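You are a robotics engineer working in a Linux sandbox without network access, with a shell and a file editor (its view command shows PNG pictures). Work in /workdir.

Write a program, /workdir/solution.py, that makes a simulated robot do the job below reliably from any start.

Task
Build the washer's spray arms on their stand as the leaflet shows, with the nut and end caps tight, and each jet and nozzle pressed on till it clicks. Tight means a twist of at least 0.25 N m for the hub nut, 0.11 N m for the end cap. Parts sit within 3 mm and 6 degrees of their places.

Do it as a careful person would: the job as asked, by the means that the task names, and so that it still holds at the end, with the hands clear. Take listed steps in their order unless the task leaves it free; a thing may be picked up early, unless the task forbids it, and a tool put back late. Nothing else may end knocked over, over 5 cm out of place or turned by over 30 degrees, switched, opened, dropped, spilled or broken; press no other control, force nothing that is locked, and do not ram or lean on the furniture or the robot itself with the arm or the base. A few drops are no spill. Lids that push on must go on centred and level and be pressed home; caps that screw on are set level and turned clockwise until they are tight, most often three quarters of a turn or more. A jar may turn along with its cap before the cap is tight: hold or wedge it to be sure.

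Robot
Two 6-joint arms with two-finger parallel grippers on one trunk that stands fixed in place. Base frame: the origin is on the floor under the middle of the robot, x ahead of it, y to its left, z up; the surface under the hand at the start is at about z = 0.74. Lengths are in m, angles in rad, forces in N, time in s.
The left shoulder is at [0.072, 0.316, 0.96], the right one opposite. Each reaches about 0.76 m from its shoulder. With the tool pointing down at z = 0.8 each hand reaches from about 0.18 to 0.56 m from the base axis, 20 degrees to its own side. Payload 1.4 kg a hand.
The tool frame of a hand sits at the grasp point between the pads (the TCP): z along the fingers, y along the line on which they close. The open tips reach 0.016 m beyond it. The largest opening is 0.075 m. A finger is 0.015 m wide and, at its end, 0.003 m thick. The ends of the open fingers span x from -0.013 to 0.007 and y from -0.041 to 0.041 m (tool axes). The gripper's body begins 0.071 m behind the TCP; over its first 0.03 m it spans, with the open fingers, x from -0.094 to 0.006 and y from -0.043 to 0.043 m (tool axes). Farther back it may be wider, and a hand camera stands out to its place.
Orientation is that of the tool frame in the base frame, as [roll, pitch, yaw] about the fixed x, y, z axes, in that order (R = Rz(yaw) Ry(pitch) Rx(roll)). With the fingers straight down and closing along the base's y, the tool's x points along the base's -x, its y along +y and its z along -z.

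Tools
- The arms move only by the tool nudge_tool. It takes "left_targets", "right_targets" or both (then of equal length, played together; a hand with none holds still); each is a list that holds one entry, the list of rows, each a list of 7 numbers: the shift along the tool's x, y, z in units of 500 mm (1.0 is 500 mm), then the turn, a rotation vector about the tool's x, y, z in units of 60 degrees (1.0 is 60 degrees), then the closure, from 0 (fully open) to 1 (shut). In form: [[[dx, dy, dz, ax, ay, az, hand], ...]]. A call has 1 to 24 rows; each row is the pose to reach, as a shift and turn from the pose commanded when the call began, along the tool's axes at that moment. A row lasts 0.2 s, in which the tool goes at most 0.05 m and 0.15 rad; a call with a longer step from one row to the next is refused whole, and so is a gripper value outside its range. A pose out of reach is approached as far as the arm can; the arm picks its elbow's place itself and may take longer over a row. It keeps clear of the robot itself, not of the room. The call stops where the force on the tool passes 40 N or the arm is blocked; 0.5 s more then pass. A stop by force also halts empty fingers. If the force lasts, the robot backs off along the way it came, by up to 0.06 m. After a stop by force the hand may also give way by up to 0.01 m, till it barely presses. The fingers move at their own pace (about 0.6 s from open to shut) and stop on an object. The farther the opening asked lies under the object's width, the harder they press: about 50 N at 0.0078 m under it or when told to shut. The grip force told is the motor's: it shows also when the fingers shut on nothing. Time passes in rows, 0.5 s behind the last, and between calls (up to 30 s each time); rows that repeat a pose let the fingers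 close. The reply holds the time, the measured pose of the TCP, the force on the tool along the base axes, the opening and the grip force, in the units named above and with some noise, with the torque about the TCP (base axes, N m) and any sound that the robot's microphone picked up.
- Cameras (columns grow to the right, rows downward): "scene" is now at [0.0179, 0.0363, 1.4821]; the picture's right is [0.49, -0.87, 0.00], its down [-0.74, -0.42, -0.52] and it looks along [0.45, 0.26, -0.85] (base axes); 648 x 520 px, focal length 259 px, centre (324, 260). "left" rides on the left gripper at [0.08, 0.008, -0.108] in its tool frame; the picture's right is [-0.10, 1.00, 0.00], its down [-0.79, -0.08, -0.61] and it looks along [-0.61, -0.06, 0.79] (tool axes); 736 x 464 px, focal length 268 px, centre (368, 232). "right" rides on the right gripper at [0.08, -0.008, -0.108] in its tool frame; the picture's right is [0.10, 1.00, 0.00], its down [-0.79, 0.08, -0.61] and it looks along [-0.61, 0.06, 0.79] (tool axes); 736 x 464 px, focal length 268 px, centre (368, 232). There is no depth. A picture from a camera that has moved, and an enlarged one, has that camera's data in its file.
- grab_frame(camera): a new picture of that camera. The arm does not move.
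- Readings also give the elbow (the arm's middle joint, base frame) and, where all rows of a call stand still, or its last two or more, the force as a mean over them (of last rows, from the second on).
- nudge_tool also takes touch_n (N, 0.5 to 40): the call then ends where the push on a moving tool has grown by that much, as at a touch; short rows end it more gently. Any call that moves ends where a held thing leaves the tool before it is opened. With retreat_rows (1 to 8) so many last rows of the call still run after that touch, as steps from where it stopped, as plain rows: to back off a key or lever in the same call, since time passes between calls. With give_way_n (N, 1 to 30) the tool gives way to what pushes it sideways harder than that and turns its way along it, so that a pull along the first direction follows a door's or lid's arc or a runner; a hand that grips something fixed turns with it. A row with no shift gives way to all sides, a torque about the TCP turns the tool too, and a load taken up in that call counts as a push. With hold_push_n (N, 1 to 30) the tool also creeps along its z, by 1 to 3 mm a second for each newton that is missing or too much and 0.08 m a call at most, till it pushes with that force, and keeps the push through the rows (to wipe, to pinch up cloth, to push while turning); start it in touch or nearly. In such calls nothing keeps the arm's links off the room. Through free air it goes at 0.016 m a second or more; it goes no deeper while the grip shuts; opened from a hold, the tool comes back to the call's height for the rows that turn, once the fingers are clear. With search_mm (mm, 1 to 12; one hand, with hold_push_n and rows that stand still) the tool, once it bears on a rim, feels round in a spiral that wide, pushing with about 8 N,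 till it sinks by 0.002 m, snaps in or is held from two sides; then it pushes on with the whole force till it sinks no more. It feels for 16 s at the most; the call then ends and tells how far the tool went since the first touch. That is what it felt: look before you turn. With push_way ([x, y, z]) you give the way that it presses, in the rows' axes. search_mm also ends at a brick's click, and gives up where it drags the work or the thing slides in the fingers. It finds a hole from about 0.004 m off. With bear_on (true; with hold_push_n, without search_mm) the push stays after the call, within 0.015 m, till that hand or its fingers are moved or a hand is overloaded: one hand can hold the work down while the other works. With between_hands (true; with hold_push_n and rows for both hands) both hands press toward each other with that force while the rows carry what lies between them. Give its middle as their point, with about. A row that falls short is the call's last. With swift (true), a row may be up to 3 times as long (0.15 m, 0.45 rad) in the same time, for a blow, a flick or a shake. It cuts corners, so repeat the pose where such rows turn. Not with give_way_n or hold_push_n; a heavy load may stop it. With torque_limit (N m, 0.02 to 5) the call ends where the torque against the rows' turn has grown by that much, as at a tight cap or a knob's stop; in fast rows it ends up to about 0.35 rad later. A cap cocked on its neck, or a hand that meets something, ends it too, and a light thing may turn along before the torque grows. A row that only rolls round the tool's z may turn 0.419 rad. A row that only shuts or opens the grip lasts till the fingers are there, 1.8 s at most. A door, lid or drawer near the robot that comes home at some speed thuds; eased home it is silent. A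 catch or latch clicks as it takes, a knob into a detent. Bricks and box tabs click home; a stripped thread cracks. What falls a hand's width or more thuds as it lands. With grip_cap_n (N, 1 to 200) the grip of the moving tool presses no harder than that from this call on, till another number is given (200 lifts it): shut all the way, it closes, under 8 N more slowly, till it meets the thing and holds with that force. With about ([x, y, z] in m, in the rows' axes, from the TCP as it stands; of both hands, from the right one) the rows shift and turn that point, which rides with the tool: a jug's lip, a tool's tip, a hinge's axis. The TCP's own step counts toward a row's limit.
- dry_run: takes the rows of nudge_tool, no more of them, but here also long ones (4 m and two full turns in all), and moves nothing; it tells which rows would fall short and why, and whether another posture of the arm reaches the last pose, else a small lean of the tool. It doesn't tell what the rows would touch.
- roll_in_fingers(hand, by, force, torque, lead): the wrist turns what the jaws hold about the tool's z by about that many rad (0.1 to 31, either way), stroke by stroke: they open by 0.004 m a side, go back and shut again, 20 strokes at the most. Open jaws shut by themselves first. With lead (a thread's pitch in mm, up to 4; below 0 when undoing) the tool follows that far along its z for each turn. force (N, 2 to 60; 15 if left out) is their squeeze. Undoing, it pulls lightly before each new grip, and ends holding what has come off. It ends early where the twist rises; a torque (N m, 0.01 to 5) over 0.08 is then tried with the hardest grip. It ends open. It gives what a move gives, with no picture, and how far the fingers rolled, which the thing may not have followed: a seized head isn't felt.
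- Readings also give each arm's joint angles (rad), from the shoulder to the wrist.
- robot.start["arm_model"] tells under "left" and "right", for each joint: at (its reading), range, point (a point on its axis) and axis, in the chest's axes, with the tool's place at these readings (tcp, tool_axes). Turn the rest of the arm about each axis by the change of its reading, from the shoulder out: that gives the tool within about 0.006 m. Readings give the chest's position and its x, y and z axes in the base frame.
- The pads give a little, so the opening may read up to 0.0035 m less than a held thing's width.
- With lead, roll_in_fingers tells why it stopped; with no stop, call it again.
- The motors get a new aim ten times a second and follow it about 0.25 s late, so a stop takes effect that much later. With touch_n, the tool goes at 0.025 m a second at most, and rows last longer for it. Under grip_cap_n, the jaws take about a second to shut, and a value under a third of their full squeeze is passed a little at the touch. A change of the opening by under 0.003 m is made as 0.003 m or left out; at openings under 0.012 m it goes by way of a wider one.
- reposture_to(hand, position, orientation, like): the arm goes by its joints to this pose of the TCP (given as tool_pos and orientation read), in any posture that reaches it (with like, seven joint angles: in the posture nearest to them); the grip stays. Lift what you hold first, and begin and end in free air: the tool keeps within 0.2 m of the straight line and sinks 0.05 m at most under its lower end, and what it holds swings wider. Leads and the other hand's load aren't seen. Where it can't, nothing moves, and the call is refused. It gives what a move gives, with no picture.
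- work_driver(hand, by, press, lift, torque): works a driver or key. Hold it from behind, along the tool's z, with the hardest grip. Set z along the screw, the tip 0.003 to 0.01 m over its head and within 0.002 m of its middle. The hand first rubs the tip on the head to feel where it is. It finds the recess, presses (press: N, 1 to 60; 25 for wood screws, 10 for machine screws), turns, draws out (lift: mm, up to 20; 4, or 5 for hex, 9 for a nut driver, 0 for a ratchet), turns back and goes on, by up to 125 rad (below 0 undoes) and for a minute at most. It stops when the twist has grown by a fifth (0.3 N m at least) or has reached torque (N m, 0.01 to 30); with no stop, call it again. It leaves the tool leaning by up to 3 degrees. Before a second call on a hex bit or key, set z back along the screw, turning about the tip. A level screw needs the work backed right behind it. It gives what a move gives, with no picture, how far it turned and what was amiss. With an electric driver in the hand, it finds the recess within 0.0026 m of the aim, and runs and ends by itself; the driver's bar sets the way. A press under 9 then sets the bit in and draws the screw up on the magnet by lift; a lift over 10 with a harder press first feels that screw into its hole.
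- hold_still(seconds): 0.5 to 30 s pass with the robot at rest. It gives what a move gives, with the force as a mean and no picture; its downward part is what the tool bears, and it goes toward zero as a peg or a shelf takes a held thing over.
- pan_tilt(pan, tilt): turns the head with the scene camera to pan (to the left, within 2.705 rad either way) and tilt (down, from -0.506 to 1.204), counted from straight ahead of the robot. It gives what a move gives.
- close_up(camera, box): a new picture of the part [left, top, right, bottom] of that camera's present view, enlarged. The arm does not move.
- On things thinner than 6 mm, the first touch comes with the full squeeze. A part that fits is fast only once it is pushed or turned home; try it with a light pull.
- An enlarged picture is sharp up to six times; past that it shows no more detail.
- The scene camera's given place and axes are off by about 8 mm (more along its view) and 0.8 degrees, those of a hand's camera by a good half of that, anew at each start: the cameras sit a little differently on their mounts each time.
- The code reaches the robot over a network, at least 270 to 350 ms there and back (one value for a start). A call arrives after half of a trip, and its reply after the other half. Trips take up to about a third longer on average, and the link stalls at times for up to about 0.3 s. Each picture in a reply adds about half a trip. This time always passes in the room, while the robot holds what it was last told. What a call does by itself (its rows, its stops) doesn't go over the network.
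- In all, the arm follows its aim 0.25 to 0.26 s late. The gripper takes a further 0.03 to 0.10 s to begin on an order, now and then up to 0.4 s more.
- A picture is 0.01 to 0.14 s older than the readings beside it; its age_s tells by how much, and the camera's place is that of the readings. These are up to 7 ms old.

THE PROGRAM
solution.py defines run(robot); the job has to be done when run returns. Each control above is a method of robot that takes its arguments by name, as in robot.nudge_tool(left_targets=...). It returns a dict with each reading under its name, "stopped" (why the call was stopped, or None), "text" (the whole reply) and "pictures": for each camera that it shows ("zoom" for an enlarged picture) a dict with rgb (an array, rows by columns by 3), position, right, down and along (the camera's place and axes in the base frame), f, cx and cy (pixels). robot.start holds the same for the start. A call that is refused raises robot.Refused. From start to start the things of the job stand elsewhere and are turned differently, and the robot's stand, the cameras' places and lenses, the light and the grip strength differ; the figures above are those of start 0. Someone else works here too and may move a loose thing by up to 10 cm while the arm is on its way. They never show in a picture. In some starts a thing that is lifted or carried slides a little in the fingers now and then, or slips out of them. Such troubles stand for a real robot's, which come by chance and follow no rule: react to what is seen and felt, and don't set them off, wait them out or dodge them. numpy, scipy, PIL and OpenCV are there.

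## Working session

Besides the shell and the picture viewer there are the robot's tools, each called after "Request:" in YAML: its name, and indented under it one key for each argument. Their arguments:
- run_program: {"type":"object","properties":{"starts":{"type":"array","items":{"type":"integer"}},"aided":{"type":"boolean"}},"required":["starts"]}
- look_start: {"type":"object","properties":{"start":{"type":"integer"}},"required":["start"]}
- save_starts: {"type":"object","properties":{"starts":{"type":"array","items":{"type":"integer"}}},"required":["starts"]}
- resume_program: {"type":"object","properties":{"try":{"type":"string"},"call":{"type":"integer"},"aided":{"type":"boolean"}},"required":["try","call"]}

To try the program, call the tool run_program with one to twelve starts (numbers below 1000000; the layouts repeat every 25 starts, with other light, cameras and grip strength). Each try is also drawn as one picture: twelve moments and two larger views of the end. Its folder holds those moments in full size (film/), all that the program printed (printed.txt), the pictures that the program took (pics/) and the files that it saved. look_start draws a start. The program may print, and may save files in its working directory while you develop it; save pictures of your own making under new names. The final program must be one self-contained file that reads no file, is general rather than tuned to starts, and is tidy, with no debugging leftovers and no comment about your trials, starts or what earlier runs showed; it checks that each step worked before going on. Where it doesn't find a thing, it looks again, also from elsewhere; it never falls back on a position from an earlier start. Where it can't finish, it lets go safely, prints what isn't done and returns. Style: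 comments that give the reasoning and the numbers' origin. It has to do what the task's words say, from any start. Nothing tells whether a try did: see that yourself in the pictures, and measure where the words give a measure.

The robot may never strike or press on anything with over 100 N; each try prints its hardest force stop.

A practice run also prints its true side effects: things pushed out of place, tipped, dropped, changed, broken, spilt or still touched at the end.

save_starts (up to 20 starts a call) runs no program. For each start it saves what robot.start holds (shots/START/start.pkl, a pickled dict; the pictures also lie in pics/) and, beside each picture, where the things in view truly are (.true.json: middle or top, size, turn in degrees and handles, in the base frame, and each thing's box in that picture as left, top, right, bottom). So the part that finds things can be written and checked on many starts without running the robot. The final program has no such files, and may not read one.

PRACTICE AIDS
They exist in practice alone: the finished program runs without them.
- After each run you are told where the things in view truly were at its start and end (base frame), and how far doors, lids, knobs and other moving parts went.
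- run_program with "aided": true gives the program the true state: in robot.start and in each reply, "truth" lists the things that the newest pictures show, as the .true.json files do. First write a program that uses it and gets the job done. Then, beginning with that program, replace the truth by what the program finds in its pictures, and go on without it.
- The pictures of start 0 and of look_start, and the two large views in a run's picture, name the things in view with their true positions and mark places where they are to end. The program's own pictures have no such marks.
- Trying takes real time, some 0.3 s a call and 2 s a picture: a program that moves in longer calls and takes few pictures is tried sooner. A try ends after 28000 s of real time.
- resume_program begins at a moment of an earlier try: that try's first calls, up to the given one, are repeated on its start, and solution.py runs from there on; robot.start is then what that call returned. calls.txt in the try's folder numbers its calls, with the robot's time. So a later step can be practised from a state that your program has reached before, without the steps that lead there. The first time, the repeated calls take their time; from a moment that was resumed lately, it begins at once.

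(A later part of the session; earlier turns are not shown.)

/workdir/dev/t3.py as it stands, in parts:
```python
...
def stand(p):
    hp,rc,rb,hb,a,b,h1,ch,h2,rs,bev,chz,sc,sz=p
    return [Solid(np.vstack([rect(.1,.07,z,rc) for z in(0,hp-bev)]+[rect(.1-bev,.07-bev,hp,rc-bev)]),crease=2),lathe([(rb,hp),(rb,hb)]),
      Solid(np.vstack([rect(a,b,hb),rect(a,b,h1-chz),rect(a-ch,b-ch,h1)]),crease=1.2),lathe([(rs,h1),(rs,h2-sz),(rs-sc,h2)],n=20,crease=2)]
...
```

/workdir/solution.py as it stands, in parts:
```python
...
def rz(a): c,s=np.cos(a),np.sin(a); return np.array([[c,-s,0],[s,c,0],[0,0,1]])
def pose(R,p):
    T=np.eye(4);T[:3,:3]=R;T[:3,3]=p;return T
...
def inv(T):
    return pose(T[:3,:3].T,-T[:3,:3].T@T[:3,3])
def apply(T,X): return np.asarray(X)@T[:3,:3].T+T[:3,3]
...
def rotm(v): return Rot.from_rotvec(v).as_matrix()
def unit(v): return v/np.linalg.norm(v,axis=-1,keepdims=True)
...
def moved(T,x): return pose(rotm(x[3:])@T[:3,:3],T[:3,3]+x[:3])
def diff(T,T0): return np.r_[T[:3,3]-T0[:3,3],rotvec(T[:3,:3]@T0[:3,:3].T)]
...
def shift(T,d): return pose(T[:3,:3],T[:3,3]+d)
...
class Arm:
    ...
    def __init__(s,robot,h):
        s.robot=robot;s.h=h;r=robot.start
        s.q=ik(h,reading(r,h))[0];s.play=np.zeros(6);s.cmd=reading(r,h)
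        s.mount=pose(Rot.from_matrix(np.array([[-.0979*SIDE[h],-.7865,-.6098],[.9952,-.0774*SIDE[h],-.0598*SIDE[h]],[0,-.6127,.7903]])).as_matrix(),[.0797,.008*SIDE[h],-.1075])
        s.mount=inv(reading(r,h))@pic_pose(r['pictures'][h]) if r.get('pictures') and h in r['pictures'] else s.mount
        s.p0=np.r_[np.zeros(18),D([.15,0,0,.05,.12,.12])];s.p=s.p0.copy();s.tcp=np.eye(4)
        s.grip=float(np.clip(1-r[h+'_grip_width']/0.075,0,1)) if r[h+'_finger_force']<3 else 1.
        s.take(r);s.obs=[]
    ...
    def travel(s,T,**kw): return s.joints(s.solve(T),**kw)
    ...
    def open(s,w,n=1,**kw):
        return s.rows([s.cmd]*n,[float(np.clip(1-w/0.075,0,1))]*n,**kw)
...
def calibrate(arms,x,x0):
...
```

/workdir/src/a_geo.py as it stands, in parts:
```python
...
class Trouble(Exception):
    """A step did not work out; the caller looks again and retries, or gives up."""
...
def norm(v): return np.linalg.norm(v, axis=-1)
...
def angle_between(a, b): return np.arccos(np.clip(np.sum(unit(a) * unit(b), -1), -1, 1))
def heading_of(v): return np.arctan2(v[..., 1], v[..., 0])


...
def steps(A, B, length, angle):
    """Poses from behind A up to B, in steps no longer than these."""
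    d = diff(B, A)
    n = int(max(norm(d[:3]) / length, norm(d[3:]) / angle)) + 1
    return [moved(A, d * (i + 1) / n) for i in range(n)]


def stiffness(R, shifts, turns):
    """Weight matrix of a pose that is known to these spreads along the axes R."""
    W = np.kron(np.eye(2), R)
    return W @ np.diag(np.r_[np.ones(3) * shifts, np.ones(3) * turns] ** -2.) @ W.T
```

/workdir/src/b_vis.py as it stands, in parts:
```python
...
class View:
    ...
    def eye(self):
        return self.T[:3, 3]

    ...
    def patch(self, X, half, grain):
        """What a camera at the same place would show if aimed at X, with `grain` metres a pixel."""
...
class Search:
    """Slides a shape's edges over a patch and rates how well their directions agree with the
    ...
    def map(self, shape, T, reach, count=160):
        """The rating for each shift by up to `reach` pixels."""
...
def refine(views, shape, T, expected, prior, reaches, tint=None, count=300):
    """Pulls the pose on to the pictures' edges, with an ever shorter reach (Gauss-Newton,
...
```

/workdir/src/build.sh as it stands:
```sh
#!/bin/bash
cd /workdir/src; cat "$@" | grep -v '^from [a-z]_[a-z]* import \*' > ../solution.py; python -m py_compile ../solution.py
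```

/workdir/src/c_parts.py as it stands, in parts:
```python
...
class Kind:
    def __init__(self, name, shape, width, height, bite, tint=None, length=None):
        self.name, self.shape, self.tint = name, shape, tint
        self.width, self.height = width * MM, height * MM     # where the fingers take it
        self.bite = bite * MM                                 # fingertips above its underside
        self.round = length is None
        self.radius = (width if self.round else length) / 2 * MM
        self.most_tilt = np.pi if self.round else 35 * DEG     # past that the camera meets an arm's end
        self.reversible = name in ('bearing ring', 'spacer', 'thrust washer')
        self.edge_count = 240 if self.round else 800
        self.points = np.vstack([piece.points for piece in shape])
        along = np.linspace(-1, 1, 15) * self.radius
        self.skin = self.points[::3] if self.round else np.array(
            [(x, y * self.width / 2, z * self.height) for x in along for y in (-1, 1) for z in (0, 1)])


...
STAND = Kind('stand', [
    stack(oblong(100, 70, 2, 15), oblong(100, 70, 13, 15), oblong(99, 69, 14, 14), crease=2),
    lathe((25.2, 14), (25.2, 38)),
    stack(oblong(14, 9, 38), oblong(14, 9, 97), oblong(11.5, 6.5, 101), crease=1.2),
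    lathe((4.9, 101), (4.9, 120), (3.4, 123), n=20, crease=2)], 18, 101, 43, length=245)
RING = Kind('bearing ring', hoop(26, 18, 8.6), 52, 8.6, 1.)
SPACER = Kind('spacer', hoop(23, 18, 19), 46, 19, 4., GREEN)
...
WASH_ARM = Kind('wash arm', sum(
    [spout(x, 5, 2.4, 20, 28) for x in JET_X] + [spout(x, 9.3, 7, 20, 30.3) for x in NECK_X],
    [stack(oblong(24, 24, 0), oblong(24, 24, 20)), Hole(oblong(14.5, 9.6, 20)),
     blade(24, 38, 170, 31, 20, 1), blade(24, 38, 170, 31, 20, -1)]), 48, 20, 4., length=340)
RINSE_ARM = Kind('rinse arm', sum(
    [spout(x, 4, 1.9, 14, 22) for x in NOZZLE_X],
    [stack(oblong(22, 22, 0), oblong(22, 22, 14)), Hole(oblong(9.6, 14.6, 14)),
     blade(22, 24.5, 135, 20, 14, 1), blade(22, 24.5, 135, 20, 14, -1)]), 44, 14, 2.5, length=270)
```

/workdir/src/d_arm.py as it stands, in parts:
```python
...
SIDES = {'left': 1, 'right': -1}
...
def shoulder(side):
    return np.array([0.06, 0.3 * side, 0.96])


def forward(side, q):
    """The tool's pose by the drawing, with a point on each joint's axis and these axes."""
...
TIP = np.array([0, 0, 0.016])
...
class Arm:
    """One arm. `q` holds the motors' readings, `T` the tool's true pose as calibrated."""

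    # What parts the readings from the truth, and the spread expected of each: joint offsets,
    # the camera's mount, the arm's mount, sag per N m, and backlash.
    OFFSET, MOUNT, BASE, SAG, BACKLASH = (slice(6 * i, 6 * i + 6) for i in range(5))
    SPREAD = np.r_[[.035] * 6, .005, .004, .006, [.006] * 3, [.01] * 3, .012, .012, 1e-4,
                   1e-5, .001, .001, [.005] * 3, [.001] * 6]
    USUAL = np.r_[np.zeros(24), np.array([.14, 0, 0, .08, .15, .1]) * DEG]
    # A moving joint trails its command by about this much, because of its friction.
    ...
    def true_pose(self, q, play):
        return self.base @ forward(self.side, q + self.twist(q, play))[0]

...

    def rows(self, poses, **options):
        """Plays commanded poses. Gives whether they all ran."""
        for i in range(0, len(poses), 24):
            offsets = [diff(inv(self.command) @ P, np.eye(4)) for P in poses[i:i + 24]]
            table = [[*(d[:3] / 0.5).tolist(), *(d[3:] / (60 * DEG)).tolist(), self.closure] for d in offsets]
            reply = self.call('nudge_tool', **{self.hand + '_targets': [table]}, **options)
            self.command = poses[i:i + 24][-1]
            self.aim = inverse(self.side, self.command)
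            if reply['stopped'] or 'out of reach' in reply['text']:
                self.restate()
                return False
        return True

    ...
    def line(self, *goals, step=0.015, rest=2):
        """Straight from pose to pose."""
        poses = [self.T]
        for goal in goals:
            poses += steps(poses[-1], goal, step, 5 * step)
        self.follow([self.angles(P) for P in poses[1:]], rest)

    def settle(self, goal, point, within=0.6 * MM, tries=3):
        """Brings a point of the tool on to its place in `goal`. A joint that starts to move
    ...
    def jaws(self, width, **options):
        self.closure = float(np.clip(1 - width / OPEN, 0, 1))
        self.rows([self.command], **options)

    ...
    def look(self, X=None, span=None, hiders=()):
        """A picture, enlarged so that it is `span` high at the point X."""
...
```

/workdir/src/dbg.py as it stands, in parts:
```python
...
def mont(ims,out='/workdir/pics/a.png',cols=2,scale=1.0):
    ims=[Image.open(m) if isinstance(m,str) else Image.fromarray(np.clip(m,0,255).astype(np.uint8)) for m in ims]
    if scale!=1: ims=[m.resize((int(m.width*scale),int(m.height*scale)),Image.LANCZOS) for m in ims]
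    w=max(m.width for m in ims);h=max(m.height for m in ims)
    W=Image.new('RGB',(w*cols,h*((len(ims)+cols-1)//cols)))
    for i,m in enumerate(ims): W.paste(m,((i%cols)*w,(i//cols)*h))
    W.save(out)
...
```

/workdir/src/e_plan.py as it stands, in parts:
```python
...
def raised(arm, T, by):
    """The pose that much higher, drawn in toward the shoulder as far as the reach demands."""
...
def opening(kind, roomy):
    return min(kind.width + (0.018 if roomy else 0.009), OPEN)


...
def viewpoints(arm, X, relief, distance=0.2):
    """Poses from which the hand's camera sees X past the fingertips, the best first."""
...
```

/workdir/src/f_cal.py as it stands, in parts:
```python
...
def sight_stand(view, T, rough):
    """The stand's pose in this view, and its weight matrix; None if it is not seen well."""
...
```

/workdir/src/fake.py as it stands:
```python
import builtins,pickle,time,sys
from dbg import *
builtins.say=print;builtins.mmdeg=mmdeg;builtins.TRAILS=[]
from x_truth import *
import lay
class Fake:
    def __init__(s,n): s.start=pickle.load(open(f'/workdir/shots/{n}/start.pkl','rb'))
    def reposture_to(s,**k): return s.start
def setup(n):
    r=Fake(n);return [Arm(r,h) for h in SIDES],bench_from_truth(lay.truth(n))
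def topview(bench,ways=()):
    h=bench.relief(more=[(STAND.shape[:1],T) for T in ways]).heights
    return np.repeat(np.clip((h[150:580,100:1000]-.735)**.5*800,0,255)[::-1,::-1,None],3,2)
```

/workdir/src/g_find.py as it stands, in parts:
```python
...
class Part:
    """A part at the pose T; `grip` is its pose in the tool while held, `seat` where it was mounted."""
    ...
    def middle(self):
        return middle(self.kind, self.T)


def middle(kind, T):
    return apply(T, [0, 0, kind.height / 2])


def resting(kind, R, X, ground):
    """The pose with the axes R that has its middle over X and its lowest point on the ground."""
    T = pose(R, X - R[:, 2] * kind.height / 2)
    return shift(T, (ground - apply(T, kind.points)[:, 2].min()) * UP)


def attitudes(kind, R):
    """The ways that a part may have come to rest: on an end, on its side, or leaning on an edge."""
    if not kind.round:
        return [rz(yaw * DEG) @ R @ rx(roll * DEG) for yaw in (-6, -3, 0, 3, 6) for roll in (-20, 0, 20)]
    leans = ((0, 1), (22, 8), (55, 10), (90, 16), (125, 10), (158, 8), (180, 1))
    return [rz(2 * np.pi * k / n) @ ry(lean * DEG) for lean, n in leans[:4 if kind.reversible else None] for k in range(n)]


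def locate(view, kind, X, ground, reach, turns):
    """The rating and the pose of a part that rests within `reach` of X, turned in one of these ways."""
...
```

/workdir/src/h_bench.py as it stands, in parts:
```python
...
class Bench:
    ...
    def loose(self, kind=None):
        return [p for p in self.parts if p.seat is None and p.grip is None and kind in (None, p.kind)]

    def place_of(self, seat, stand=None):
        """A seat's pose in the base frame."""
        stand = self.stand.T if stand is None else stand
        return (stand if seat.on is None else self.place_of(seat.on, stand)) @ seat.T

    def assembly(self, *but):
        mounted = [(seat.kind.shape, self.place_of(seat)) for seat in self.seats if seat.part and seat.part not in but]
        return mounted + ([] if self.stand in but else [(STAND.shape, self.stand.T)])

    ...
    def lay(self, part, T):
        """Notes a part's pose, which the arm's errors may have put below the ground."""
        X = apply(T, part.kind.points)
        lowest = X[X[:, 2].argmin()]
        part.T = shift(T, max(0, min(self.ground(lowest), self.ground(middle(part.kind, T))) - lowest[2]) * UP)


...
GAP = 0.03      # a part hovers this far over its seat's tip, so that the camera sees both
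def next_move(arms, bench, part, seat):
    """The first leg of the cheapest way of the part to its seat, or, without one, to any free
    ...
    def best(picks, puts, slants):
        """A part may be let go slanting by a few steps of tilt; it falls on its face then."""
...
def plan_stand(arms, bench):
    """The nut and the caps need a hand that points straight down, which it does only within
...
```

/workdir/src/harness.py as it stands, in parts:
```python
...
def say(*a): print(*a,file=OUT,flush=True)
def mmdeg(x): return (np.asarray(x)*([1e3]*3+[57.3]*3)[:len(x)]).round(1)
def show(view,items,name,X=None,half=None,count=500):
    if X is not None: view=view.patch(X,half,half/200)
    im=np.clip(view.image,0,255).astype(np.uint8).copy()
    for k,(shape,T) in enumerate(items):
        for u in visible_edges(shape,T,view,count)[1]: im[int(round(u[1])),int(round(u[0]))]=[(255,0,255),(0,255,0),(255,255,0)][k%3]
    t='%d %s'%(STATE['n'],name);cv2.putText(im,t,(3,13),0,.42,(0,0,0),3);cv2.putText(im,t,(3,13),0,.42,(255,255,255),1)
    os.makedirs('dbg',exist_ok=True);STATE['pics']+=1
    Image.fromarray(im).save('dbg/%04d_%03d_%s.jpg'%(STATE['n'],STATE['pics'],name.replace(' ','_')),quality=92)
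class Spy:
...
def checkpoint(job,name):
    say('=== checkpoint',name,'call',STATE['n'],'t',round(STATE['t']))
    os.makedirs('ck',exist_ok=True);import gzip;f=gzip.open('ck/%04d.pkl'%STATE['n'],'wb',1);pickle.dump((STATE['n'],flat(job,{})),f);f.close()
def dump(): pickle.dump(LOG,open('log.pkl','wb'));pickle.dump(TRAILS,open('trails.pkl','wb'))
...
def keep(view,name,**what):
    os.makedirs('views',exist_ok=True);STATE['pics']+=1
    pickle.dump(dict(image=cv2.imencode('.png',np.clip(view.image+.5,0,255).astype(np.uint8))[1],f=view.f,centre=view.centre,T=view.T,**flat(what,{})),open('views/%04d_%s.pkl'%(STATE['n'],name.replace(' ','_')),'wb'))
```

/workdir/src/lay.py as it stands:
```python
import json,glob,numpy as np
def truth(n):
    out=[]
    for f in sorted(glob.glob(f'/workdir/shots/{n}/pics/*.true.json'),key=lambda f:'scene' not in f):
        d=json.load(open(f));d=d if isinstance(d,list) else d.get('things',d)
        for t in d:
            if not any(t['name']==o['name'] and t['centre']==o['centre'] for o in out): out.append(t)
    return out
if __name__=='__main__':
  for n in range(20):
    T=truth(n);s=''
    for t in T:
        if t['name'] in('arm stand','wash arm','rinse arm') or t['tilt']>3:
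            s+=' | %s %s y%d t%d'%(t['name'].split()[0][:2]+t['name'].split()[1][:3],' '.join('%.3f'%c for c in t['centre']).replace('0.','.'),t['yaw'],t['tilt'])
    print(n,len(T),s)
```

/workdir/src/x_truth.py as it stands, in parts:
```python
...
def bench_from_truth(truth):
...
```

View /workdir/pics/a.png

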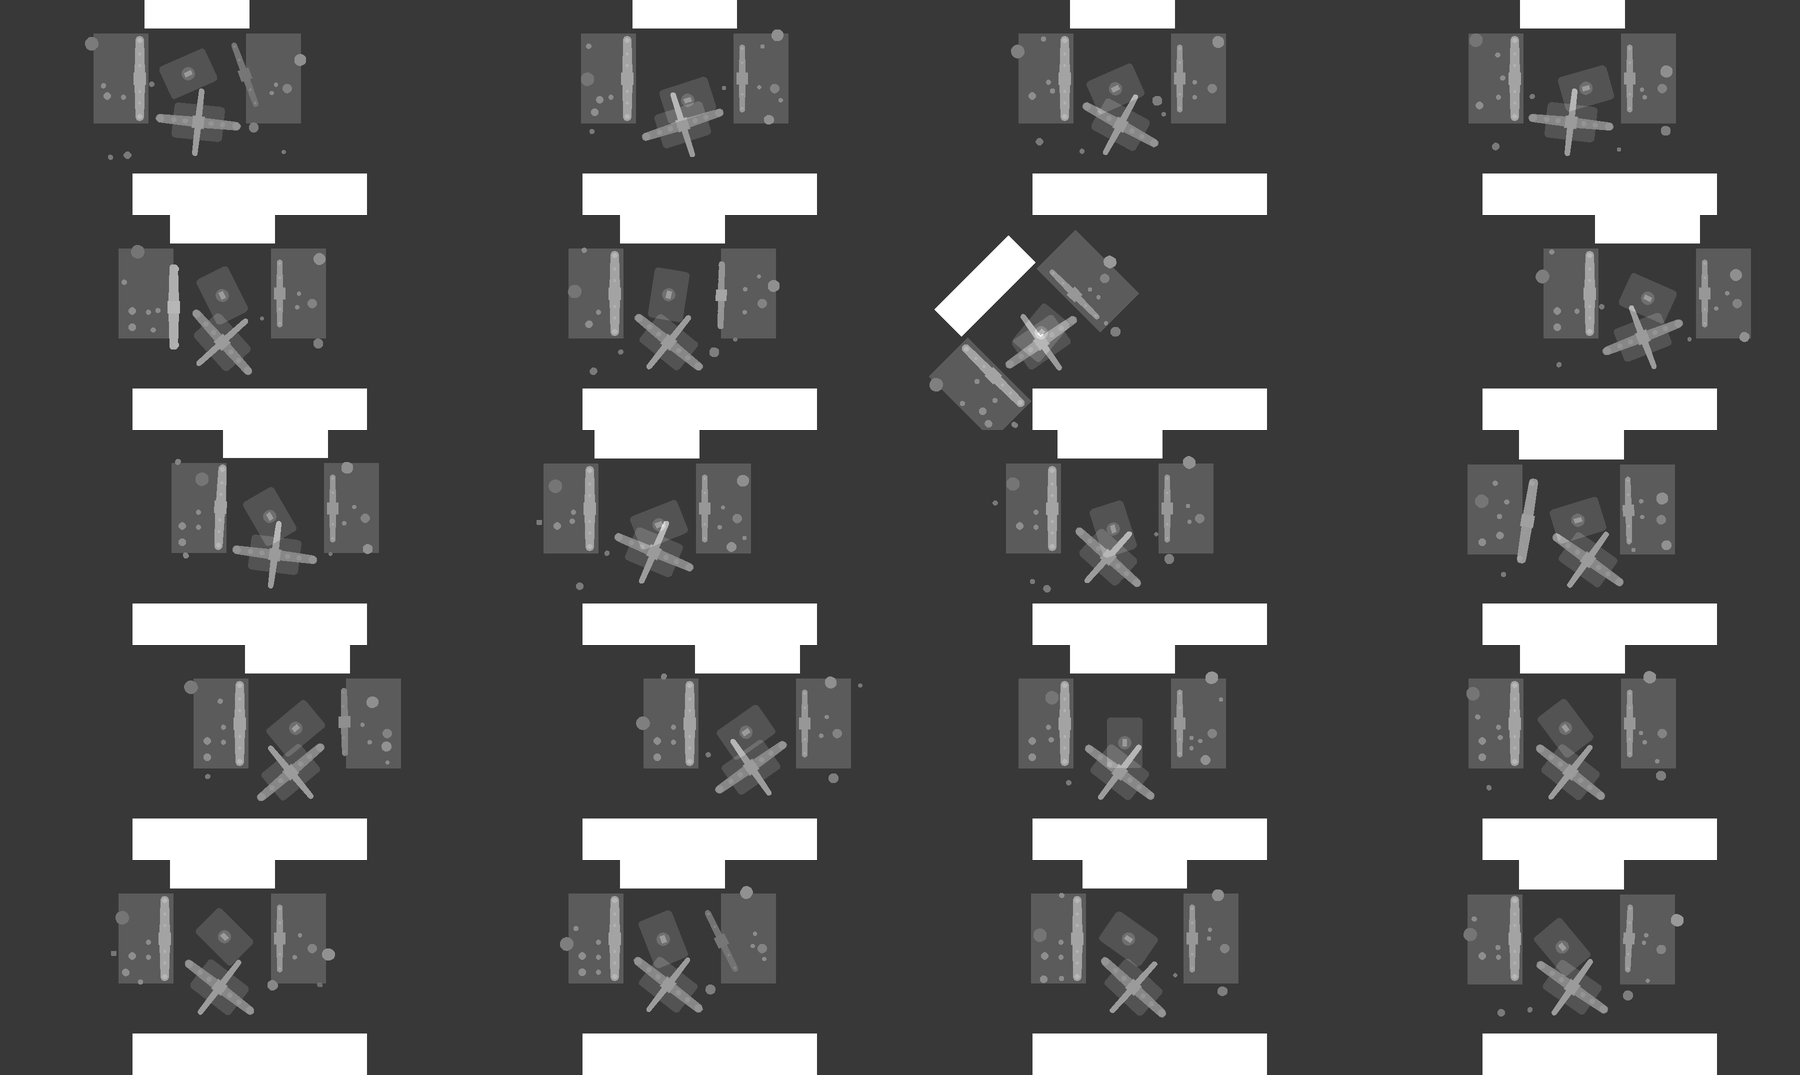

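```bash
cd /workdir/src && cat > t5.py <<'E'
from fake import *
builtins.say=lambda *a:None
for n in map(int,sys.argv[1:]):
    arms,b=setup(n);t0=time.time()
    arm,grip,way=plan_stand(arms,b);b.stand.T=way[-1];out=[]
    for s in b.seats:
        L=b.loose(s.kind)
        if not L: continue
        p=min(L,key=lambda p:norm(p.middle-b.place_of(s)[:3,3]));txt=s.kind.name[:4]+':'
        for k in range(6):
            try: arm,pk,pt,T=next_move(arms,b,p,s)
            except Trouble as e: txt+='!!'+type(e).__name__+'(%.3f)'%min(norm((p.middle-shoulder(sd))[:2]) for sd in(1,-1));break
            txt+='%s%d>%d '%(arm.hand[0],*[round(angle_between(x[0][:3,2],-UP)/DEG) for x in(pk,pt)])
            if T is None: break
            p.T=T
        p.seat=s;s.part=p;out.append(txt)
    print(n,round(time.time()-t0),' '.join(out),flush=True)
E
(python t5.py $(seq 0 9) > w1.txt &  python t5.py $(seq 10 19) > w2.txt; wait); cat w1.txt w2.txt
```

```text
0 2 bear:l53>45 l15>15  wash:l10>10  spac:r30>30  rins:!!OutOfReach(0.574) thru:r35>35  hub :l0>0  end :l0>0  end :l0>0  jet:l20>20  jet:l20>20  jet:l0>0  jet:l15>15  nozz:l20>20  nozz:r25>25  nozz:l30>30 
1 4 bear:l15>15  wash:l10>10  spac:r40>40  rins:r10>10  thru:r10>10  hub :r0>0  end :l0>0  end :l0>0  jet:l10>10  jet:l50>35 l35>50 l0>0  jet:l35>35  nozz:r50>35 r35>50 r30>30  nozz:r20>20  nozz:r20>20  nozz:r30>30 
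2 2 bear:!!OutOfReach(0.635) wash:l10>10  spac:r35>35  rins:!!Trouble(0.517) thru:r15>15  hub :l0>0  end :l0>0  end :l0>0  jet:l5>5  jet:l5>5  jet:l5>5  jet:l40>40  nozz:l10>10  nozz:r20>20  nozz:r20>20 
3 2 bear:l50>50 l15>15  wash:l25>25  spac:r15>15  rins:r20>20  thru:r15>15  hub :!!Trouble(0.278) end :l0>0  end :l0>0  jet:l0>0  jet:l25>25  jet:l0>0  jet:l25>25  nozz:l20>20  nozz:r20>20  nozz:r25>25 
4 2 bear:l50>50 l15>15  wash:l43>10  spac:r35>35  rins:r15>15  thru:r15>15  hub :r0>0 l0>0  end :l0>0  end :l0>0  jet:l5>5  jet:l5>5  jet:l5>5  jet:l20>20  nozz:r25>25  nozz:r20>20  nozz:r20>20 
5 2 bear:l15>15  wash:l10>10  spac:r15>15  rins:!!OutOfReach(0.524) thru:r15>15  hub :l0>0  end :l0>0  end :l0>0  jet:l20>20  jet:l10>10  jet:l50>50 l15>15  nozz:r20>20  nozz:r20>20  nozz:r20>20  nozz:r20>20 
6 3 bear:l32>15  wash:l5>5  spac:l36>25  rins:l10>10  thru:l20>20  hub :l0>0  end :l0>0  end :l0>0  jet:l10>10  jet:l0>0  jet:l13>20 r50>35 l10>10  jet:l5>5  nozz:l20>20  nozz:l20>20  nozz:l20>20 
7 3 bear:l18>30  wash:l25>25  spac:r30>30  rins:r10>10  thru:r10>10  hub :r0>0  end :l0>0  end :r45>45 r0>0  jet:l20>20  jet:l20>20  jet:r10>10  jet:l50>50 r20>20  nozz:r20>20  nozz:r20>20  nozz:r20>20 
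8 2 bear:l30>30  wash:l15>15  spac:r40>40  rins:r10>10  thru:r10>10  hub :r0>0  end :l0>0  end :!!Trouble(0.416) jet:l5>5  jet:l25>25  jet:l2>25  jet:l46>55 l25>25  nozz:r20>20  nozz:r20>20  nozz:r20>20 
9 2 bear:l40>40  wash:l10>10  spac:r30>30  rins:l25>25  thru:r30>30  hub :l0>0  end :l0>0  end :l0>0  jet:l5>5  jet:l5>5  jet:l5>5  jet:!!OutOfReach(0.549) nozz:l20>20  nozz:r25>25  nozz:l30>30 
10 3 bear:l40>40  wash:l10>10  spac:r51>35  rins:l35>35  thru:r25>25  hub :l0>0  end :l0>0  end :l0>0  jet:l5>5  jet:l20>20  jet:l5>5  jet:l50>35 l35>50 l5>5  nozz:l10>10  nozz:r20>20  nozz:r25>25 
11 2 bear:l15>15  wash:!!OutOfReach(0.435) spac:r15>15  rins:r10>10  thru:r10>10  hub :r0>0  end :l0>0  end :l0>0  jet:l5>5  jet:l0>0  jet:l10>10  jet:l30>30  nozz:r20>20  nozz:r20>20  nozz:r20>20 
12 3 bear:!!OutOfReach(0.633) wash:l25>25  spac:r30>30  rins:!!OutOfReach(0.497) thru:r10>10  hub :r0>0  end :l0>0  end :l20>20 r0>0  jet:l50>35 l35>50 l10>10  jet:l20>20  jet:r35>35  jet:l40>40  nozz:r20>20  nozz:r20>20  nozz:r20>20 
13 2 bear:l47>30  wash:l30>30  spac:r50>50 r5>5  rins:r10>10  thru:r10>10  hub :r0>0  end :l20>20 r0>0  end :l0>0  jet:r0>0  jet:r25>25  jet:l25>25  jet:!!OutOfReach(0.690) nozz:r20>20  nozz:r20>20  nozz:!!OutOfReach(0.723)
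14 3 bear:l50>50 l15>15  wash:l10>10  spac:r56>50 r15>15  rins:!!Trouble(0.517) thru:r15>15  hub :r5>5 l0>0  end :l0>0  end :l0>0  jet:l20>20  jet:l0>0  jet:l10>10  nozz:r20>20  nozz:r20>20  nozz:r20>20  nozz:r25>25 
15 3 bear:l40>40  wash:l10>10  spac:r52>40  rins:!!Trouble(0.517) thru:r15>15  hub :r0>0 l0>0  end :l0>0  end :l0>0  jet:l20>20  jet:l5>5  jet:l0>0  jet:l20>20  nozz:r20>20  nozz:r20>20  nozz:r20>20 
16 3 bear:l30>30  wash:l10>10  spac:r30>15  rins:!!Trouble(0.517) thru:r15>15  hub :l12>25 l0>0  end :l0>0  end :l0>0  jet:l10>10  jet:l0>0  jet:l0>0  jet:l0>0 l50>35 l5>5  nozz:r20>20  nozz:r20>20  nozz:!!OutOfReach(0.301)
17 2 bear:l7>20  wash:l10>10  spac:!!OutOfReach(0.678) rins:!!OutOfReach(0.521) thru:r15>15  hub :l0>0  end :l0>0  end :l0>0  jet:l15>15  jet:l0>0  jet:l0>0  jet:l20>20  nozz:r20>20  nozz:r20>20  nozz:r20>20 
18 2 bear:l15>15  wash:l10>10  spac:r40>40  rins:r10>10  thru:r10>10  hub :r0>0  end :l0>0  end :l0>0  jet:l5>5  jet:l20>20  jet:l0>0  jet:l40>40  nozz:r20>20  nozz:r20>20  nozz:r20>20 
19 2 bear:l15>15  wash:l10>10  spac:r36>20  rins:!!Trouble(0.518) thru:r15>15  hub :l0>0  end :l0>0  end :l0>0  jet:l5>5  jet:l20>20  jet:l0>0  jet:l30>30  nozz:r20>20  nozz:r20>20  nozz:r20>20 
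```

```bash
cd /workdir/src && cat > i_hands.py <<'E'
from h_bench import *
# ---------------------------------------------------------------- taking and laying down

HOVER = 0.055
PARK = np.array([1.2, -0.5, 1.3, 1.2, 0, 0])        # folded at the robot's side, out of the head's view


def park(arm, bench):
    if not arm.parked:
        travel(arm, arm.true_pose(PARK * [arm.side, 1, 1, 1, 1, 1], 0), bench.relief(), rest=0)
        arm.parked = True


def go(arm, goal, bench, rest=3):
    """Only one arm is over the table at a time."""
    park(arm.other, bench)
    arm.parked = False
    travel(arm, goal, bench.relief(), rest)


def span_of(kind, reach):
    return min(2 * (kind.radius + reach) + kind.height, 0.4)


def lowest(part):
    return apply(part.T, part.kind.points)[:, 2].min()


def inspect(arms, bench, part):
    """Finds how a part lies, from close by, and where its neighbours are."""
    kind, relief = part.kind, bench.relief()
    arm = min(arms, key=lambda arm: norm(part.middle - shoulder(arm.side)))
    places = viewpoints(arm, part.middle + kind.height / 2 * UP, relief, 0.19 if kind.round else 0.24)
    for place in places[:1] + [P for P in places if angle_between(P[:3, 0], places[0][:3, 0]) > 0.7][:1]:
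        go(arm, place, bench)
        view = arm.look(part.middle, span_of(kind, 0.025), bench.assembly())
        rating, T = locate(view, kind, part.middle, lowest(part), 0.02, attitudes(kind, part.T[:3, :3]))
        say('   inspect', kind.name, round(rating, 2), mmdeg(middle(kind, T) - part.middle), T[:3, 2], 'ground', round(lowest(Part(kind, T)), 4))  #DBG
        show(view, [(kind.shape, T)], 'inspect %s %.2f' % (kind.name, rating), count=kind.edge_count * 3); keep(view, 'inspect', kind=kind, pose=T)  #DBG
        if rating > kind.convincing:
            drift = (middle(kind, T) - part.middle) * [1, 1, 0]
            for other in bench.loose():
                if other is not part and norm(other.middle - part.middle) < 0.1:
                    other.T = shift(other.T, drift)
            return bench.lay(part, T)
    raise Trouble('the %s is not where it was' % kind.name)


def see_grip(arm, view=None):
    """Measures how the part sits between the fingers. The pads centre and square it, but it may
    lie anywhere along them, and may swivel."""
    part, T = arm.held, arm.T
    kind, expected = part.kind, T @ part.grip
    view = view or arm.look(middle(kind, expected), span_of(kind, 0.012))
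    grain = np.clip(kind.radius / 28, 0.3 * MM, MM)
    search = Search(view.patch(middle(kind, expected), min(kind.radius, 0.12) + 0.022, grain), kind.tint)
    start = search.best(kind.shape, expected, 0.008)[1]
    prior = stiffness(T[:3, :3], [0.004, 0.002, 0.004], [0.03, 0.1, 0.03])
    seen, share, H = refine([view], kind.shape, start, expected, prior, np.array([2, 1.3, 0.8, 0.5, 0.35]) * MM, kind.tint, 2 * kind.edge_count)
    rating = search.map(kind.shape, seen, 0, kind.edge_count)[0, 0]
    say('   grip', kind.name, round(rating, 2), round(share, 2), 'change', mmdeg(diff(inv(T) @ seen, part.grip)), 'middle', mmdeg(middle(kind, inv(T) @ seen)), 'sd', mmdeg(np.sqrt(np.diag(np.linalg.inv(H)))), 'width', arm.width)  #DBG
    show(view, [(kind.shape, seen)], 'grip %s %.2f' % (kind.name, rating), count=kind.edge_count * 3); keep(view, 'grip', kind=kind, pose=seen, tool=T, width=arm.width)  #DBG
    if rating < kind.convincing - 0.15 or arm.width < kind.width - 0.005:
        raise Trouble('the %s is no longer in the fingers' % kind.name)
    part.grip = inv(T) @ seen


def pick(arm, bench, part, stance):
    kind, (goal, roomy) = part.kind, stance
    arm.jaws(opening(kind, roomy))
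    go(arm, raised(arm, goal, HOVER), bench)
    view = arm.look(part.middle, span_of(kind, 0.016), bench.assembly())
    rating, T = locate(view, kind, part.middle, lowest(part), 0.012, [part.T[:3, :3]])
    say('   hover', kind.name, round(rating, 2), mmdeg(diff(T, part.T)))  #DBG
    show(view, [(kind.shape, T)], 'hover %s %.2f' % (kind.name, rating), count=kind.edge_count * 3); keep(view, 'hover', kind=kind, pose=T)  #DBG
    if rating < kind.convincing - 0.1:
        raise Trouble('the %s has been moved' % kind.name)
    goal = shift(goal, middle(kind, T) - part.middle) if kind.round else T @ inv(part.T) @ goal
    arm.line(raised(arm, goal, 0.03), goal)
    arm.settle(goal, TIP, within=MM)
    part.grip = inv(arm.T) @ T
    arm.jaws(0)
    say('   shut', arm.width, arm.reply[arm.hand + '_finger_force'], mmdeg(diff(arm.T, goal)))  #DBG
    if not -0.004 < arm.width - kind.width < 0.002:
        part.grip = None
        arm.jaws(opening(kind, roomy))
        arm.line(raised(arm, arm.T, HOVER))
        raise Trouble('the fingers missed the %s' % kind.name)
    part.grip = shift(part.grip, [0, -middle(kind, part.grip)[1], 0])
    arm.held = part
    arm.line(raised(arm, arm.T, 0.04), rest=3)
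    see_grip(arm)


def let_go(arm, roomy, rise=0.04):
    part = arm.held
    part.T = arm.T @ part.grip
    arm.jaws(opening(part.kind, roomy))
    arm.held = part.grip = None
    arm.line(raised(arm, arm.T, rise), rest=1)


def put(arm, bench, stance, T):
    part, (goal, roomy) = arm.held, stance
    kind = part.kind
    go(arm, raised(arm, goal, 0.04), bench)
    see_grip(arm)
    # Aiming 1.5 mm too low costs under a newton, and spares the part a fall.
    down = resting(kind, (goal @ part.grip)[:3, :3], middle(kind, T), TABLE - 1.5 * MM)
    goal = down @ inv(part.grip)
    arm.line(raised(arm, goal, 0.015), goal)
    say('   put', mmdeg(diff(arm.T, goal)))  #DBG
    let_go(arm, roomy)
    part.T = T


def drag_stand(arm, bench, grip, way):
    """Slides the stand along the table by its post."""
    stand = bench.stand
    arm.jaws(0.05)
    go(arm, raised(arm, stand.T @ grip, 0.1), bench)
    T = see_stand(arm, bench)
    goal = T @ grip
    arm.line(raised(arm, goal, 0.06), goal)
    arm.settle(goal, TIP, within=1.5 * MM)
    arm.jaws(0)
    say('   post', arm.width, mmdeg(diff(arm.T, goal)))  #DBG
    if arm.width > 0.012:
        grip = inv(T) @ arm.T
        goal = way[-1] @ grip
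        arm.line(*(way[1:] @ grip), step=0.01)
        say('   dragged', mmdeg(diff(arm.T, goal)), arm.reply[arm.hand + '_force'])  #DBG
        # The soft joints leave the stand some centimetres short; ask for that much more.
        for _ in range(3):
            miss = diff(goal, arm.T) * [1, 1, 0, 0, 0, 1]
            if norm(miss[:2]) < 0.008 and abs(miss[5]) < 3 * DEG:
                break
            arm.rows(steps(arm.command, moved(arm.command, miss), 0.008, 0.04) + [moved(arm.command, miss)] * 2)
            say('   dragged', mmdeg(diff(arm.T, goal)), arm.reply[arm.hand + '_force'])  #DBG
        arm.relax()
        T = arm.T @ inv(grip)
        stand.T = pose(rz(heading_of(T[:3, 0])), [*T[:2, 3], TABLE])
    arm.jaws(0.05)
    arm.line(raised(arm, arm.T, 0.1), rest=3)
    T = see_stand(arm, bench)
    stand.T = pose(rz(heading_of(T[:3, 0])), [*T[:2, 3], TABLE])
    if norm(stand.T[:3, 3] - way[-1][:3, 3]) > 0.025:
        raise Trouble('the stand did not come along')


def see_stand(arm, bench):
    view = arm.look(bench.stand.T[:3, 3] + 0.03 * UP, 0.26, bench.assembly(bench.stand))
    seen = sight_stand(view, bench.stand.T, rough=False)
    show(view, [(STAND.shape, seen[0] if seen else bench.stand.T)], 'stand', count=1500)  #DBG
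    if not seen:
        raise Trouble('the stand is not where it was')
    return seen[0]
E
cat > j_mount.py <<'E'
from i_hands import *
# ---------------------------------------------------------------- mounting

def see_seat(arm, bench, seat, expected=None, spread=(0.01, 0.04)):
    """The pose of what carries the seat, as this arm sees it from where it is now. The whole
    carrier tells the distance, and a close-up the seat itself."""
    carrier = bench.stand if seat.on is None else seat.on.part
    kind = carrier.kind
    rough = expected is None
    if rough:
        expected = bench.stand.T if seat.on is None else bench.place_of(seat.on)
    hiders = bench.assembly(carrier)
    if not rough:
        hiders = [(shape, expected @ inv(bench.stand.T if seat.on is None else bench.place_of(seat.on)) @ T) for shape, T in hiders]
    if arm.held:
        hiders.append((arm.held.kind.shape, arm.T @ arm.held.grip))
    tip = (expected @ seat.T)[:3, 3] + seat.depth * UP
    wide = arm.look(tip, 0.22, hiders)
    close = arm.look((tip + arm.T[:3, 3]) / 2, 0.06 + 2 * min(seat.kind.radius, 0.03) * (seat.kind.radius > 0.015), hiders)
    T, prior = expected, stiffness(np.eye(3), spread[0], [spread[1] / 2, spread[1] / 2, spread[1]])
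    if rough:
        search = Search(wide.patch(tip, 0.13, 0.7 * MM))
        about = lambda a: shift(moved(shift(T, -tip * 0), np.r_[0, 0, 0, 0, 0, a]), 0)
        T = max((search.best(kind.shape, shift(about(a * DEG), wide.T[:3, 2] * d), 0.012) for a in (-2, 0, 2) for d in (-0.005, 0, 0.005)), key=lambda t: t[0])[1]
        T = refine([wide], kind.shape, T, expected, prior, np.array([3, 2, 1.5]) * MM, None, 1200)[0]
    T, share, H = refine([wide, close], kind.shape, T, expected, prior, np.array([1.5, 1, 0.7, 0.5]) * MM, None, 1500)
    say('   seat', round(share, 2), mmdeg(diff(T @ seat.T, expected @ seat.T)), 'sd', mmdeg(np.sqrt(np.diag(np.linalg.inv(H)))))  #DBG
    for v in (wide, close): show(v, [(kind.shape, T)] + ([(arm.held.kind.shape, arm.T @ arm.held.grip)] if arm.held else []), 'seat %.2f' % share, count=2000); keep(v, 'seat%d' % (v is close), kind=kind, pose=T, tool=arm.T, width=arm.width, seat=seat.T, held=arm.held and arm.held.kind, grip=arm.held and arm.held.grip)  #DBG
    if share < 0.4:
        raise Trouble('the %s is not where it was' % kind.name)
    return T, close


def tool_on(seat, carrier, part, near):
    """The tool's pose, as like `near` as can be, that has the part on its seat."""
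    T, now = carrier @ seat.T, (near @ part.grip)[:3, :3]
    if part.kind.round:
        axis = np.cross(now[:, 2], T[:3, 2])
        R = rotm(unit(axis) * angle_between(now[:, 2], T[:3, 2])) @ now
    else:
        R = T[:3, :3] @ rz(np.pi * (now[:, 0] @ T[:3, 0] < 0))
    return pose(R, T[:3, 3]) @ inv(part.grip)


def line_up(arm, bench, seat, stance):
    """Brings the part to just over its seat's tip. Gives the tool's pose for the seated part."""
    part, near = arm.held, stance[0]
    tall = (0.123 - seat.T[2, 3] if seat.on is None else seat.depth)
    nominal = bench.stand.T if seat.on is None else bench.place_of(seat.on)
    go(arm, raised(arm, tool_on(seat, nominal, part, near), tall + GAP * (0.6 if seat.kind in (RING, WASH_ARM, SPACER, RINSE_ARM) else 1)), bench)
    carrier, close = see_seat(arm, bench, seat)
    see_grip(arm, close if part.kind.round else None)
    goal = tool_on(seat, carrier, part, near)
    over = shift(goal, (seat.depth + 0.005) * UP)
    arm.line(shift(goal, (tall + 0.012) * UP), over)
    arm.settle(over, part.grip[:3, 3], within=MM)
    carrier = see_seat(arm, bench, seat, carrier, (0.002, 0.01))[0]
    goal = tool_on(seat, carrier, part, near)
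    arm.settle(shift(goal, (seat.depth + 0.004) * UP), part.grip[:3, 3])
    say('   lined up', mmdeg(diff(arm.T @ part.grip, goal @ part.grip)))  #DBG
    return goal, carrier


def lay_on(arm, seat, goal):
    part = arm.held
    entered = shift(goal, max(seat.depth - 0.01, 0) * UP)
    arm.line(entered, step=0.004)
    say('   entered', mmdeg(diff(arm.T @ part.grip, entered @ part.grip)), arm.reply[arm.hand + '_force'])  #DBG
    if arm.T[2, 3] - entered[2, 3] > 0.005:
        raise Trouble('the %s caught on the post' % part.kind.name)
    arm.line(goal, step=0.008)
    say('   laid', mmdeg(diff(arm.T @ part.grip, goal @ part.grip)), arm.reply[arm.hand + '_force'])  #DBG
E
python - <<'E'
s=open('d_arm.py').read()
s=s.replace("""    def rows(self, poses""","""    def relax(self):
        \"\"\"Takes back a command that lies beyond what the hand touches.\"\"\"
        here = forward(self.side, self.q)[0]
        self.rows(steps(self.command, here, 0.015, 0.1) + [here])

    def rows(self, poses""")
open('d_arm.py','w').write(s)
s=open('c_parts.py').read()
s=s.replace("""        self.edge_count""","""        self.convincing = 0.62 if self.round else 0.4
        self.edge_count""")
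open('c_parts.py','w').write(s)
E
cat > y_e7.py <<'E'
from j_mount import *
class Job: pass
def begin(robot):
    job=Job();job.robot=robot
    job.arms=[Arm(robot,h) for h in SIDES];job.arms[0].other,job.arms[1].other=job.arms[::-1]
    b=job.bench=bench_from_truth(robot.start['truth'])
    for arm in job.arms[::-1]:
        park(arm.other,b);arm.parked=False
        calibrate(arm,b.stand.T,b.relief())
    checkpoint(job,'calibrated')
    arm,grip,way=plan_stand(job.arms,b);say(arm.hand,way[-1])
    drag_stand(arm,b,grip,way)
    checkpoint(job,'dragged')
    return job
def fetch(job,seat):
    b=job.bench
    part=min(b.loose(seat.kind),key=lambda p:norm(p.middle-b.place_of(seat)[:3,3]))
    while 1:
        inspect(job.arms,b,part)
        arm,take,give,T=next_move(job.arms,b,part,seat)
        pick(arm,b,part,take)
        if T is None: return arm,part,give
        put(arm,b,give,T)
def run(robot):
    robot=Spy(robot)
    try:
        job=begin(robot);b=job.bench
        for seat in b.seats[:5]:
            arm,part,give=fetch(job,seat)
            goal,carrier=line_up(arm,b,seat,give)
            lay_on(arm,seat,goal)
            let_go(arm,give[1],0.14-seat.T[2,3])
            part.seat,seat.part=seat,part
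            checkpoint(job,seat.kind.name)
    except Exception: say(traceback.format_exc());print(traceback.format_exc())
    finally: dump()
E
cat > mk.sh <<'E'
#!/bin/bash
cd /workdir/src; ./build.sh [a-p]_*.py harness.py "$@"
E
chmod +x mk.sh; ./mk.sh x_truth.py y_e7.py; wc -l ../solution.py
```

```text
1535 ../solution.py
```

Request:
run_program:
  starts: [1]
  aided: true

```text
start 1: the program ran to its end; ended at 136 s after 59 calls; force stops 0; side effects: none; picture: runs/009_start1/film.png
truly, at the start (base frame, m): arm stand middle [0.458, 0.048, 0.802], turned 108.0 degrees; bearing ring middle [0.542, 0.449, 0.752], turned -14.0 degrees; wash arm middle [0.545, 0.29, 0.772], turned 0.0 degrees; arm spacer middle [0.718, -0.311, 0.757], turned 24.0 degrees; rinse arm middle [0.545, -0.17, 0.768], turned 0.0 degrees; thrust washer middle [0.505, -0.3, 0.76], turned -90.0 degrees; hub nut middle [0.38, -0.277, 0.758], turned 39.0 degrees; end cap middle [0.41, 0.42, 0.757], turned -90.0 degrees; end cap middle [0.46, 0.4, 0.757], turned -141.0 degrees; wash jet middle [0.333, 0.431, 0.749], turned 56.0 degrees; wash jet middle [0.47, 0.355, 0.757], turned -90.0 degrees; wash jet middle [0.674, 0.444, 0.757], turned -60.0 degrees; rinse nozzle middle [0.458, -0.324, 0.757], turned -103.0 degrees; rinse nozzle middle [0.507, -0.097, 0.749], turned 66.0 degrees; rinse nozzle middle [0.51, -0.238, 0.757], turned -84.0 degrees; rinse nozzle middle [0.673, -0.251, 0.757], turned -102.0 degrees
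truly, at the end (base frame, m): arm stand middle [0.364, 0.066, 0.802], turned 91.0 degrees; bearing ring middle [0.542, 0.449, 0.752], turned -14.0 degrees; wash arm middle [0.545, 0.29, 0.772], turned 0.0 degrees; arm spacer middle [0.718, -0.311, 0.757], turned 24.0 degrees; rinse arm middle [0.545, -0.17, 0.768], turned 0.0 degrees; thrust washer middle [0.505, -0.3, 0.76], turned -90.0 degrees; hub nut middle [0.38, -0.277, 0.758], turned 39.0 degrees; end cap middle [0.41, 0.42, 0.757], turned -90.0 degrees; end cap middle [0.46, 0.4, 0.757], turned -141.0 degrees; wash jet middle [0.333, 0.431, 0.749], turned 56.0 degrees; wash jet middle [0.47, 0.355, 0.757], turned -90.0 degrees; wash jet middle [0.53, 0.355, 0.757], turned -90.0 degrees; rinse nozzle middle [0.458, -0.324, 0.757], turned -103.0 degrees; rinse nozzle middle [0.507, -0.097, 0.749], turned 66.0 degrees; rinse nozzle middle [0.51, -0.238, 0.757], turned -84.0 degrees; rinse nozzle middle [0.673, -0.251, 0.757], turned -102.0 degrees
Traceback (most recent call last):
  File "solution.py", line 1526, in run
    job=begin(robot);b=job.bench
  File "solution.py", line 1511, in begin
    drag_stand(arm,b,grip,way)
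    ~~~~~~~~~~^^^^^^^^^^^^^^^^
  File "solution.py", line 1338, in drag_stand
    T = see_stand(arm, bench)
  File "solution.py", line 1349, in see_stand
    raise Trouble('the stand is not where it was')
<run_path>.Trouble: the stand is not where it was
```

```bash
cd /workdir/runs/009_start1; cat out.txt; ls dbg; wc -l /workdir/src/[a-p]_*.py; cat > /workdir/src/m.py <<'E'
import sys,glob,os
from dbg import mont
# m.py run pattern[,pattern] cols scale
d=sys.argv[1];d=sorted(glob.glob('/workdir/runs/%s*'%d))[-1] if d!='last' else sorted(glob.glob('/workdir/runs/*'))[-1]
fs=sorted(set(sum([glob.glob(d+'/dbg/*'+p+'*') for p in sys.argv[2].split(',')],[])))
if len(sys.argv)>5: fs=eval('fs[%s]'%sys.argv[5])
print([os.path.basename(f) for f in fs]);mont(fs,cols=int(sys.argv[3]),scale=float(sys.argv[4]))
E
cd /workdir/src; python m.py 009 stand 2 1
```

```text
   stand [ -0.6 -16.8 -17.9  -1.8   2.5  -0.9] 0.92
   stand [-1.9  5.2 -2.  -0.6  1.2 -0.2] 0.9
   stand [ 4.2 -4.2  3.7 -0.1 -0.  -0.3] 0.94
   stand [-5.4 -0.5  1.3 -0.3  0.2  0.1] 0.87
   stand [-0.9  0.7  1.4 -0.1  0.2  0.1] 0.85
   stand [-1.9  2.7  0.7  0.1 -0.   0.2] 0.87
   stand [ 0.6 -1.7 -0.7 -0.1 -0.   0.1] 0.82
   stand [ 1.1 -0.   0.3 -0.  -0.4  0.1] 0.87
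   stand [-0.4 -0.4 -0.4  0.2 -0.2  0. ] 0.91
   stand [-5.  -2.3  2.4 -0.3 -0.6 -0.1] 0.85
calibrated right [-0.3 -0.8  0.6 -3.9 -0.9 -0.7] [ 0.1 -0.5 -4.8 -0.3  0.3 -0. ] [-16.4   0.6   2.2  -0.7  -0.2  -0. ] [ 0.    0.03  0.01  0.14 -0.   -0.    0.09  0.03  0.1   0.12  0.14  0.07]
   stand [11.5 -2.9  1.   1.1 -2.7 -3.4] 0.97
   stand [-1.6  2.3  0.7  0.2 -0.  -0.1] 0.95
   stand [ -1.6 -12.    5.1  -0.   -0.2   0.1] 0.93
   stand [-2.6 -2.8 -0.6 -0.1  0.5 -0.1] 0.88
   stand [-0.7  1.   2.8 -0.1 -0.   0.1] 0.86
   stand [ 2.2 -0.8 -0.1  0.1 -0.2  0. ] 0.8
   stand [-1.2  0.4  1.  -0.2  0.  -0.2] 0.89
   stand [ 0.4 -0.8  0.7  0.   0.1 -0. ] 0.93
   stand [-0.4  0.4 -0.2 -0.2 -0.2  0.1] 0.93
   stand [ 0.4  1.4 -0.3  0.   0.1  0.2] 0.89
calibrated left [ 0.3  0.9 -0.1  1.5  1.9 -3.8] [ 2.8 -6.4 -5.8 -0.2 -0.1 -0. ] [ 7.8  6.8 -4.   0.2 -1.1  0. ] [ 0.    0.03  0.02  0.12  0.13  0.01  0.16  0.05 -0.01  0.01  0.13  0.07]
=== checkpoint calibrated call 45 t 106
left [[-0.309  -0.9511  0.      0.36  ]
 [ 0.9511 -0.309   0.      0.068 ]
 [ 0.      0.      1.      0.74  ]
 [ 0.      0.      0.      1.    ]]
   stand [-1.9  0.   0.1  0.1  0.1 -0.1] 0.94
      settle [ 3.5 -2.2  2.2 -0.2 -0.5 -0.3] [ 0.    0.   -0.72  0.    0.    0.  ] -> [ 3.7 -2.9  3.7]
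      settle [ 3.7 -2.9  3.7 -0.4 -0.5 -0.3] [ 0.    0.   -0.84  0.    0.25  0.34] -> [ 4.  -1.3  3.4]
      settle [ 4.  -1.3  3.4  0.1 -0.7  0.4] [ 0.    0.   -0.72  0.   -0.33 -0.25] -> [ 3.9 -1.3  3.6]
   post 0.0278 [-1.2 -1.1 -3.4 -0.2  0.2  0. ]
   dragged [ 52.4 -10.8  -0.3   0.3 -12.8  -3.7] [18.9, -9.9, -5.3]
   dragged [ -7.3  -2.2   0.7  -0.1 -11.2   0.3] [15.5, -10.4, -6.0]
   stand [-9.8 -3.5 -6.4 -0.2  0.6 -1.1] 0.24
Traceback (most recent call last):
  File "solution.py", line 1526, in run
    job=begin(robot);b=job.bench
  File "solution.py", line 1511, in begin
    drag_stand(arm,b,grip,way)
    ~~~~~~~~~~^^^^^^^^^^^^^^^^
  File "solution.py", line 1338, in drag_stand
    T = see_stand(arm, bench)
  File "solution.py", line 1349, in see_stand
    raise Trouble('the stand is not where it was')
<run_path>.Trouble: the stand is not where it was

0048_001_stand.jpg
0059_002_stand.jpg
   80 /workdir/src/a_geo.py
  266 /workdir/src/b_vis.py
   74 /workdir/src/c_parts.py
  276 /workdir/src/d_arm.py
  187 /workdir/src/e_plan.py
   76 /workdir/src/f_cal.py
   48 /workdir/src/g_find.py
  194 /workdir/src/h_bench.py
  157 /workdir/src/i_hands.py
   72 /workdir/src/j_mount.py
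 1430 total
['0048_001_stand.jpg', '0059_002_stand.jpg']
```

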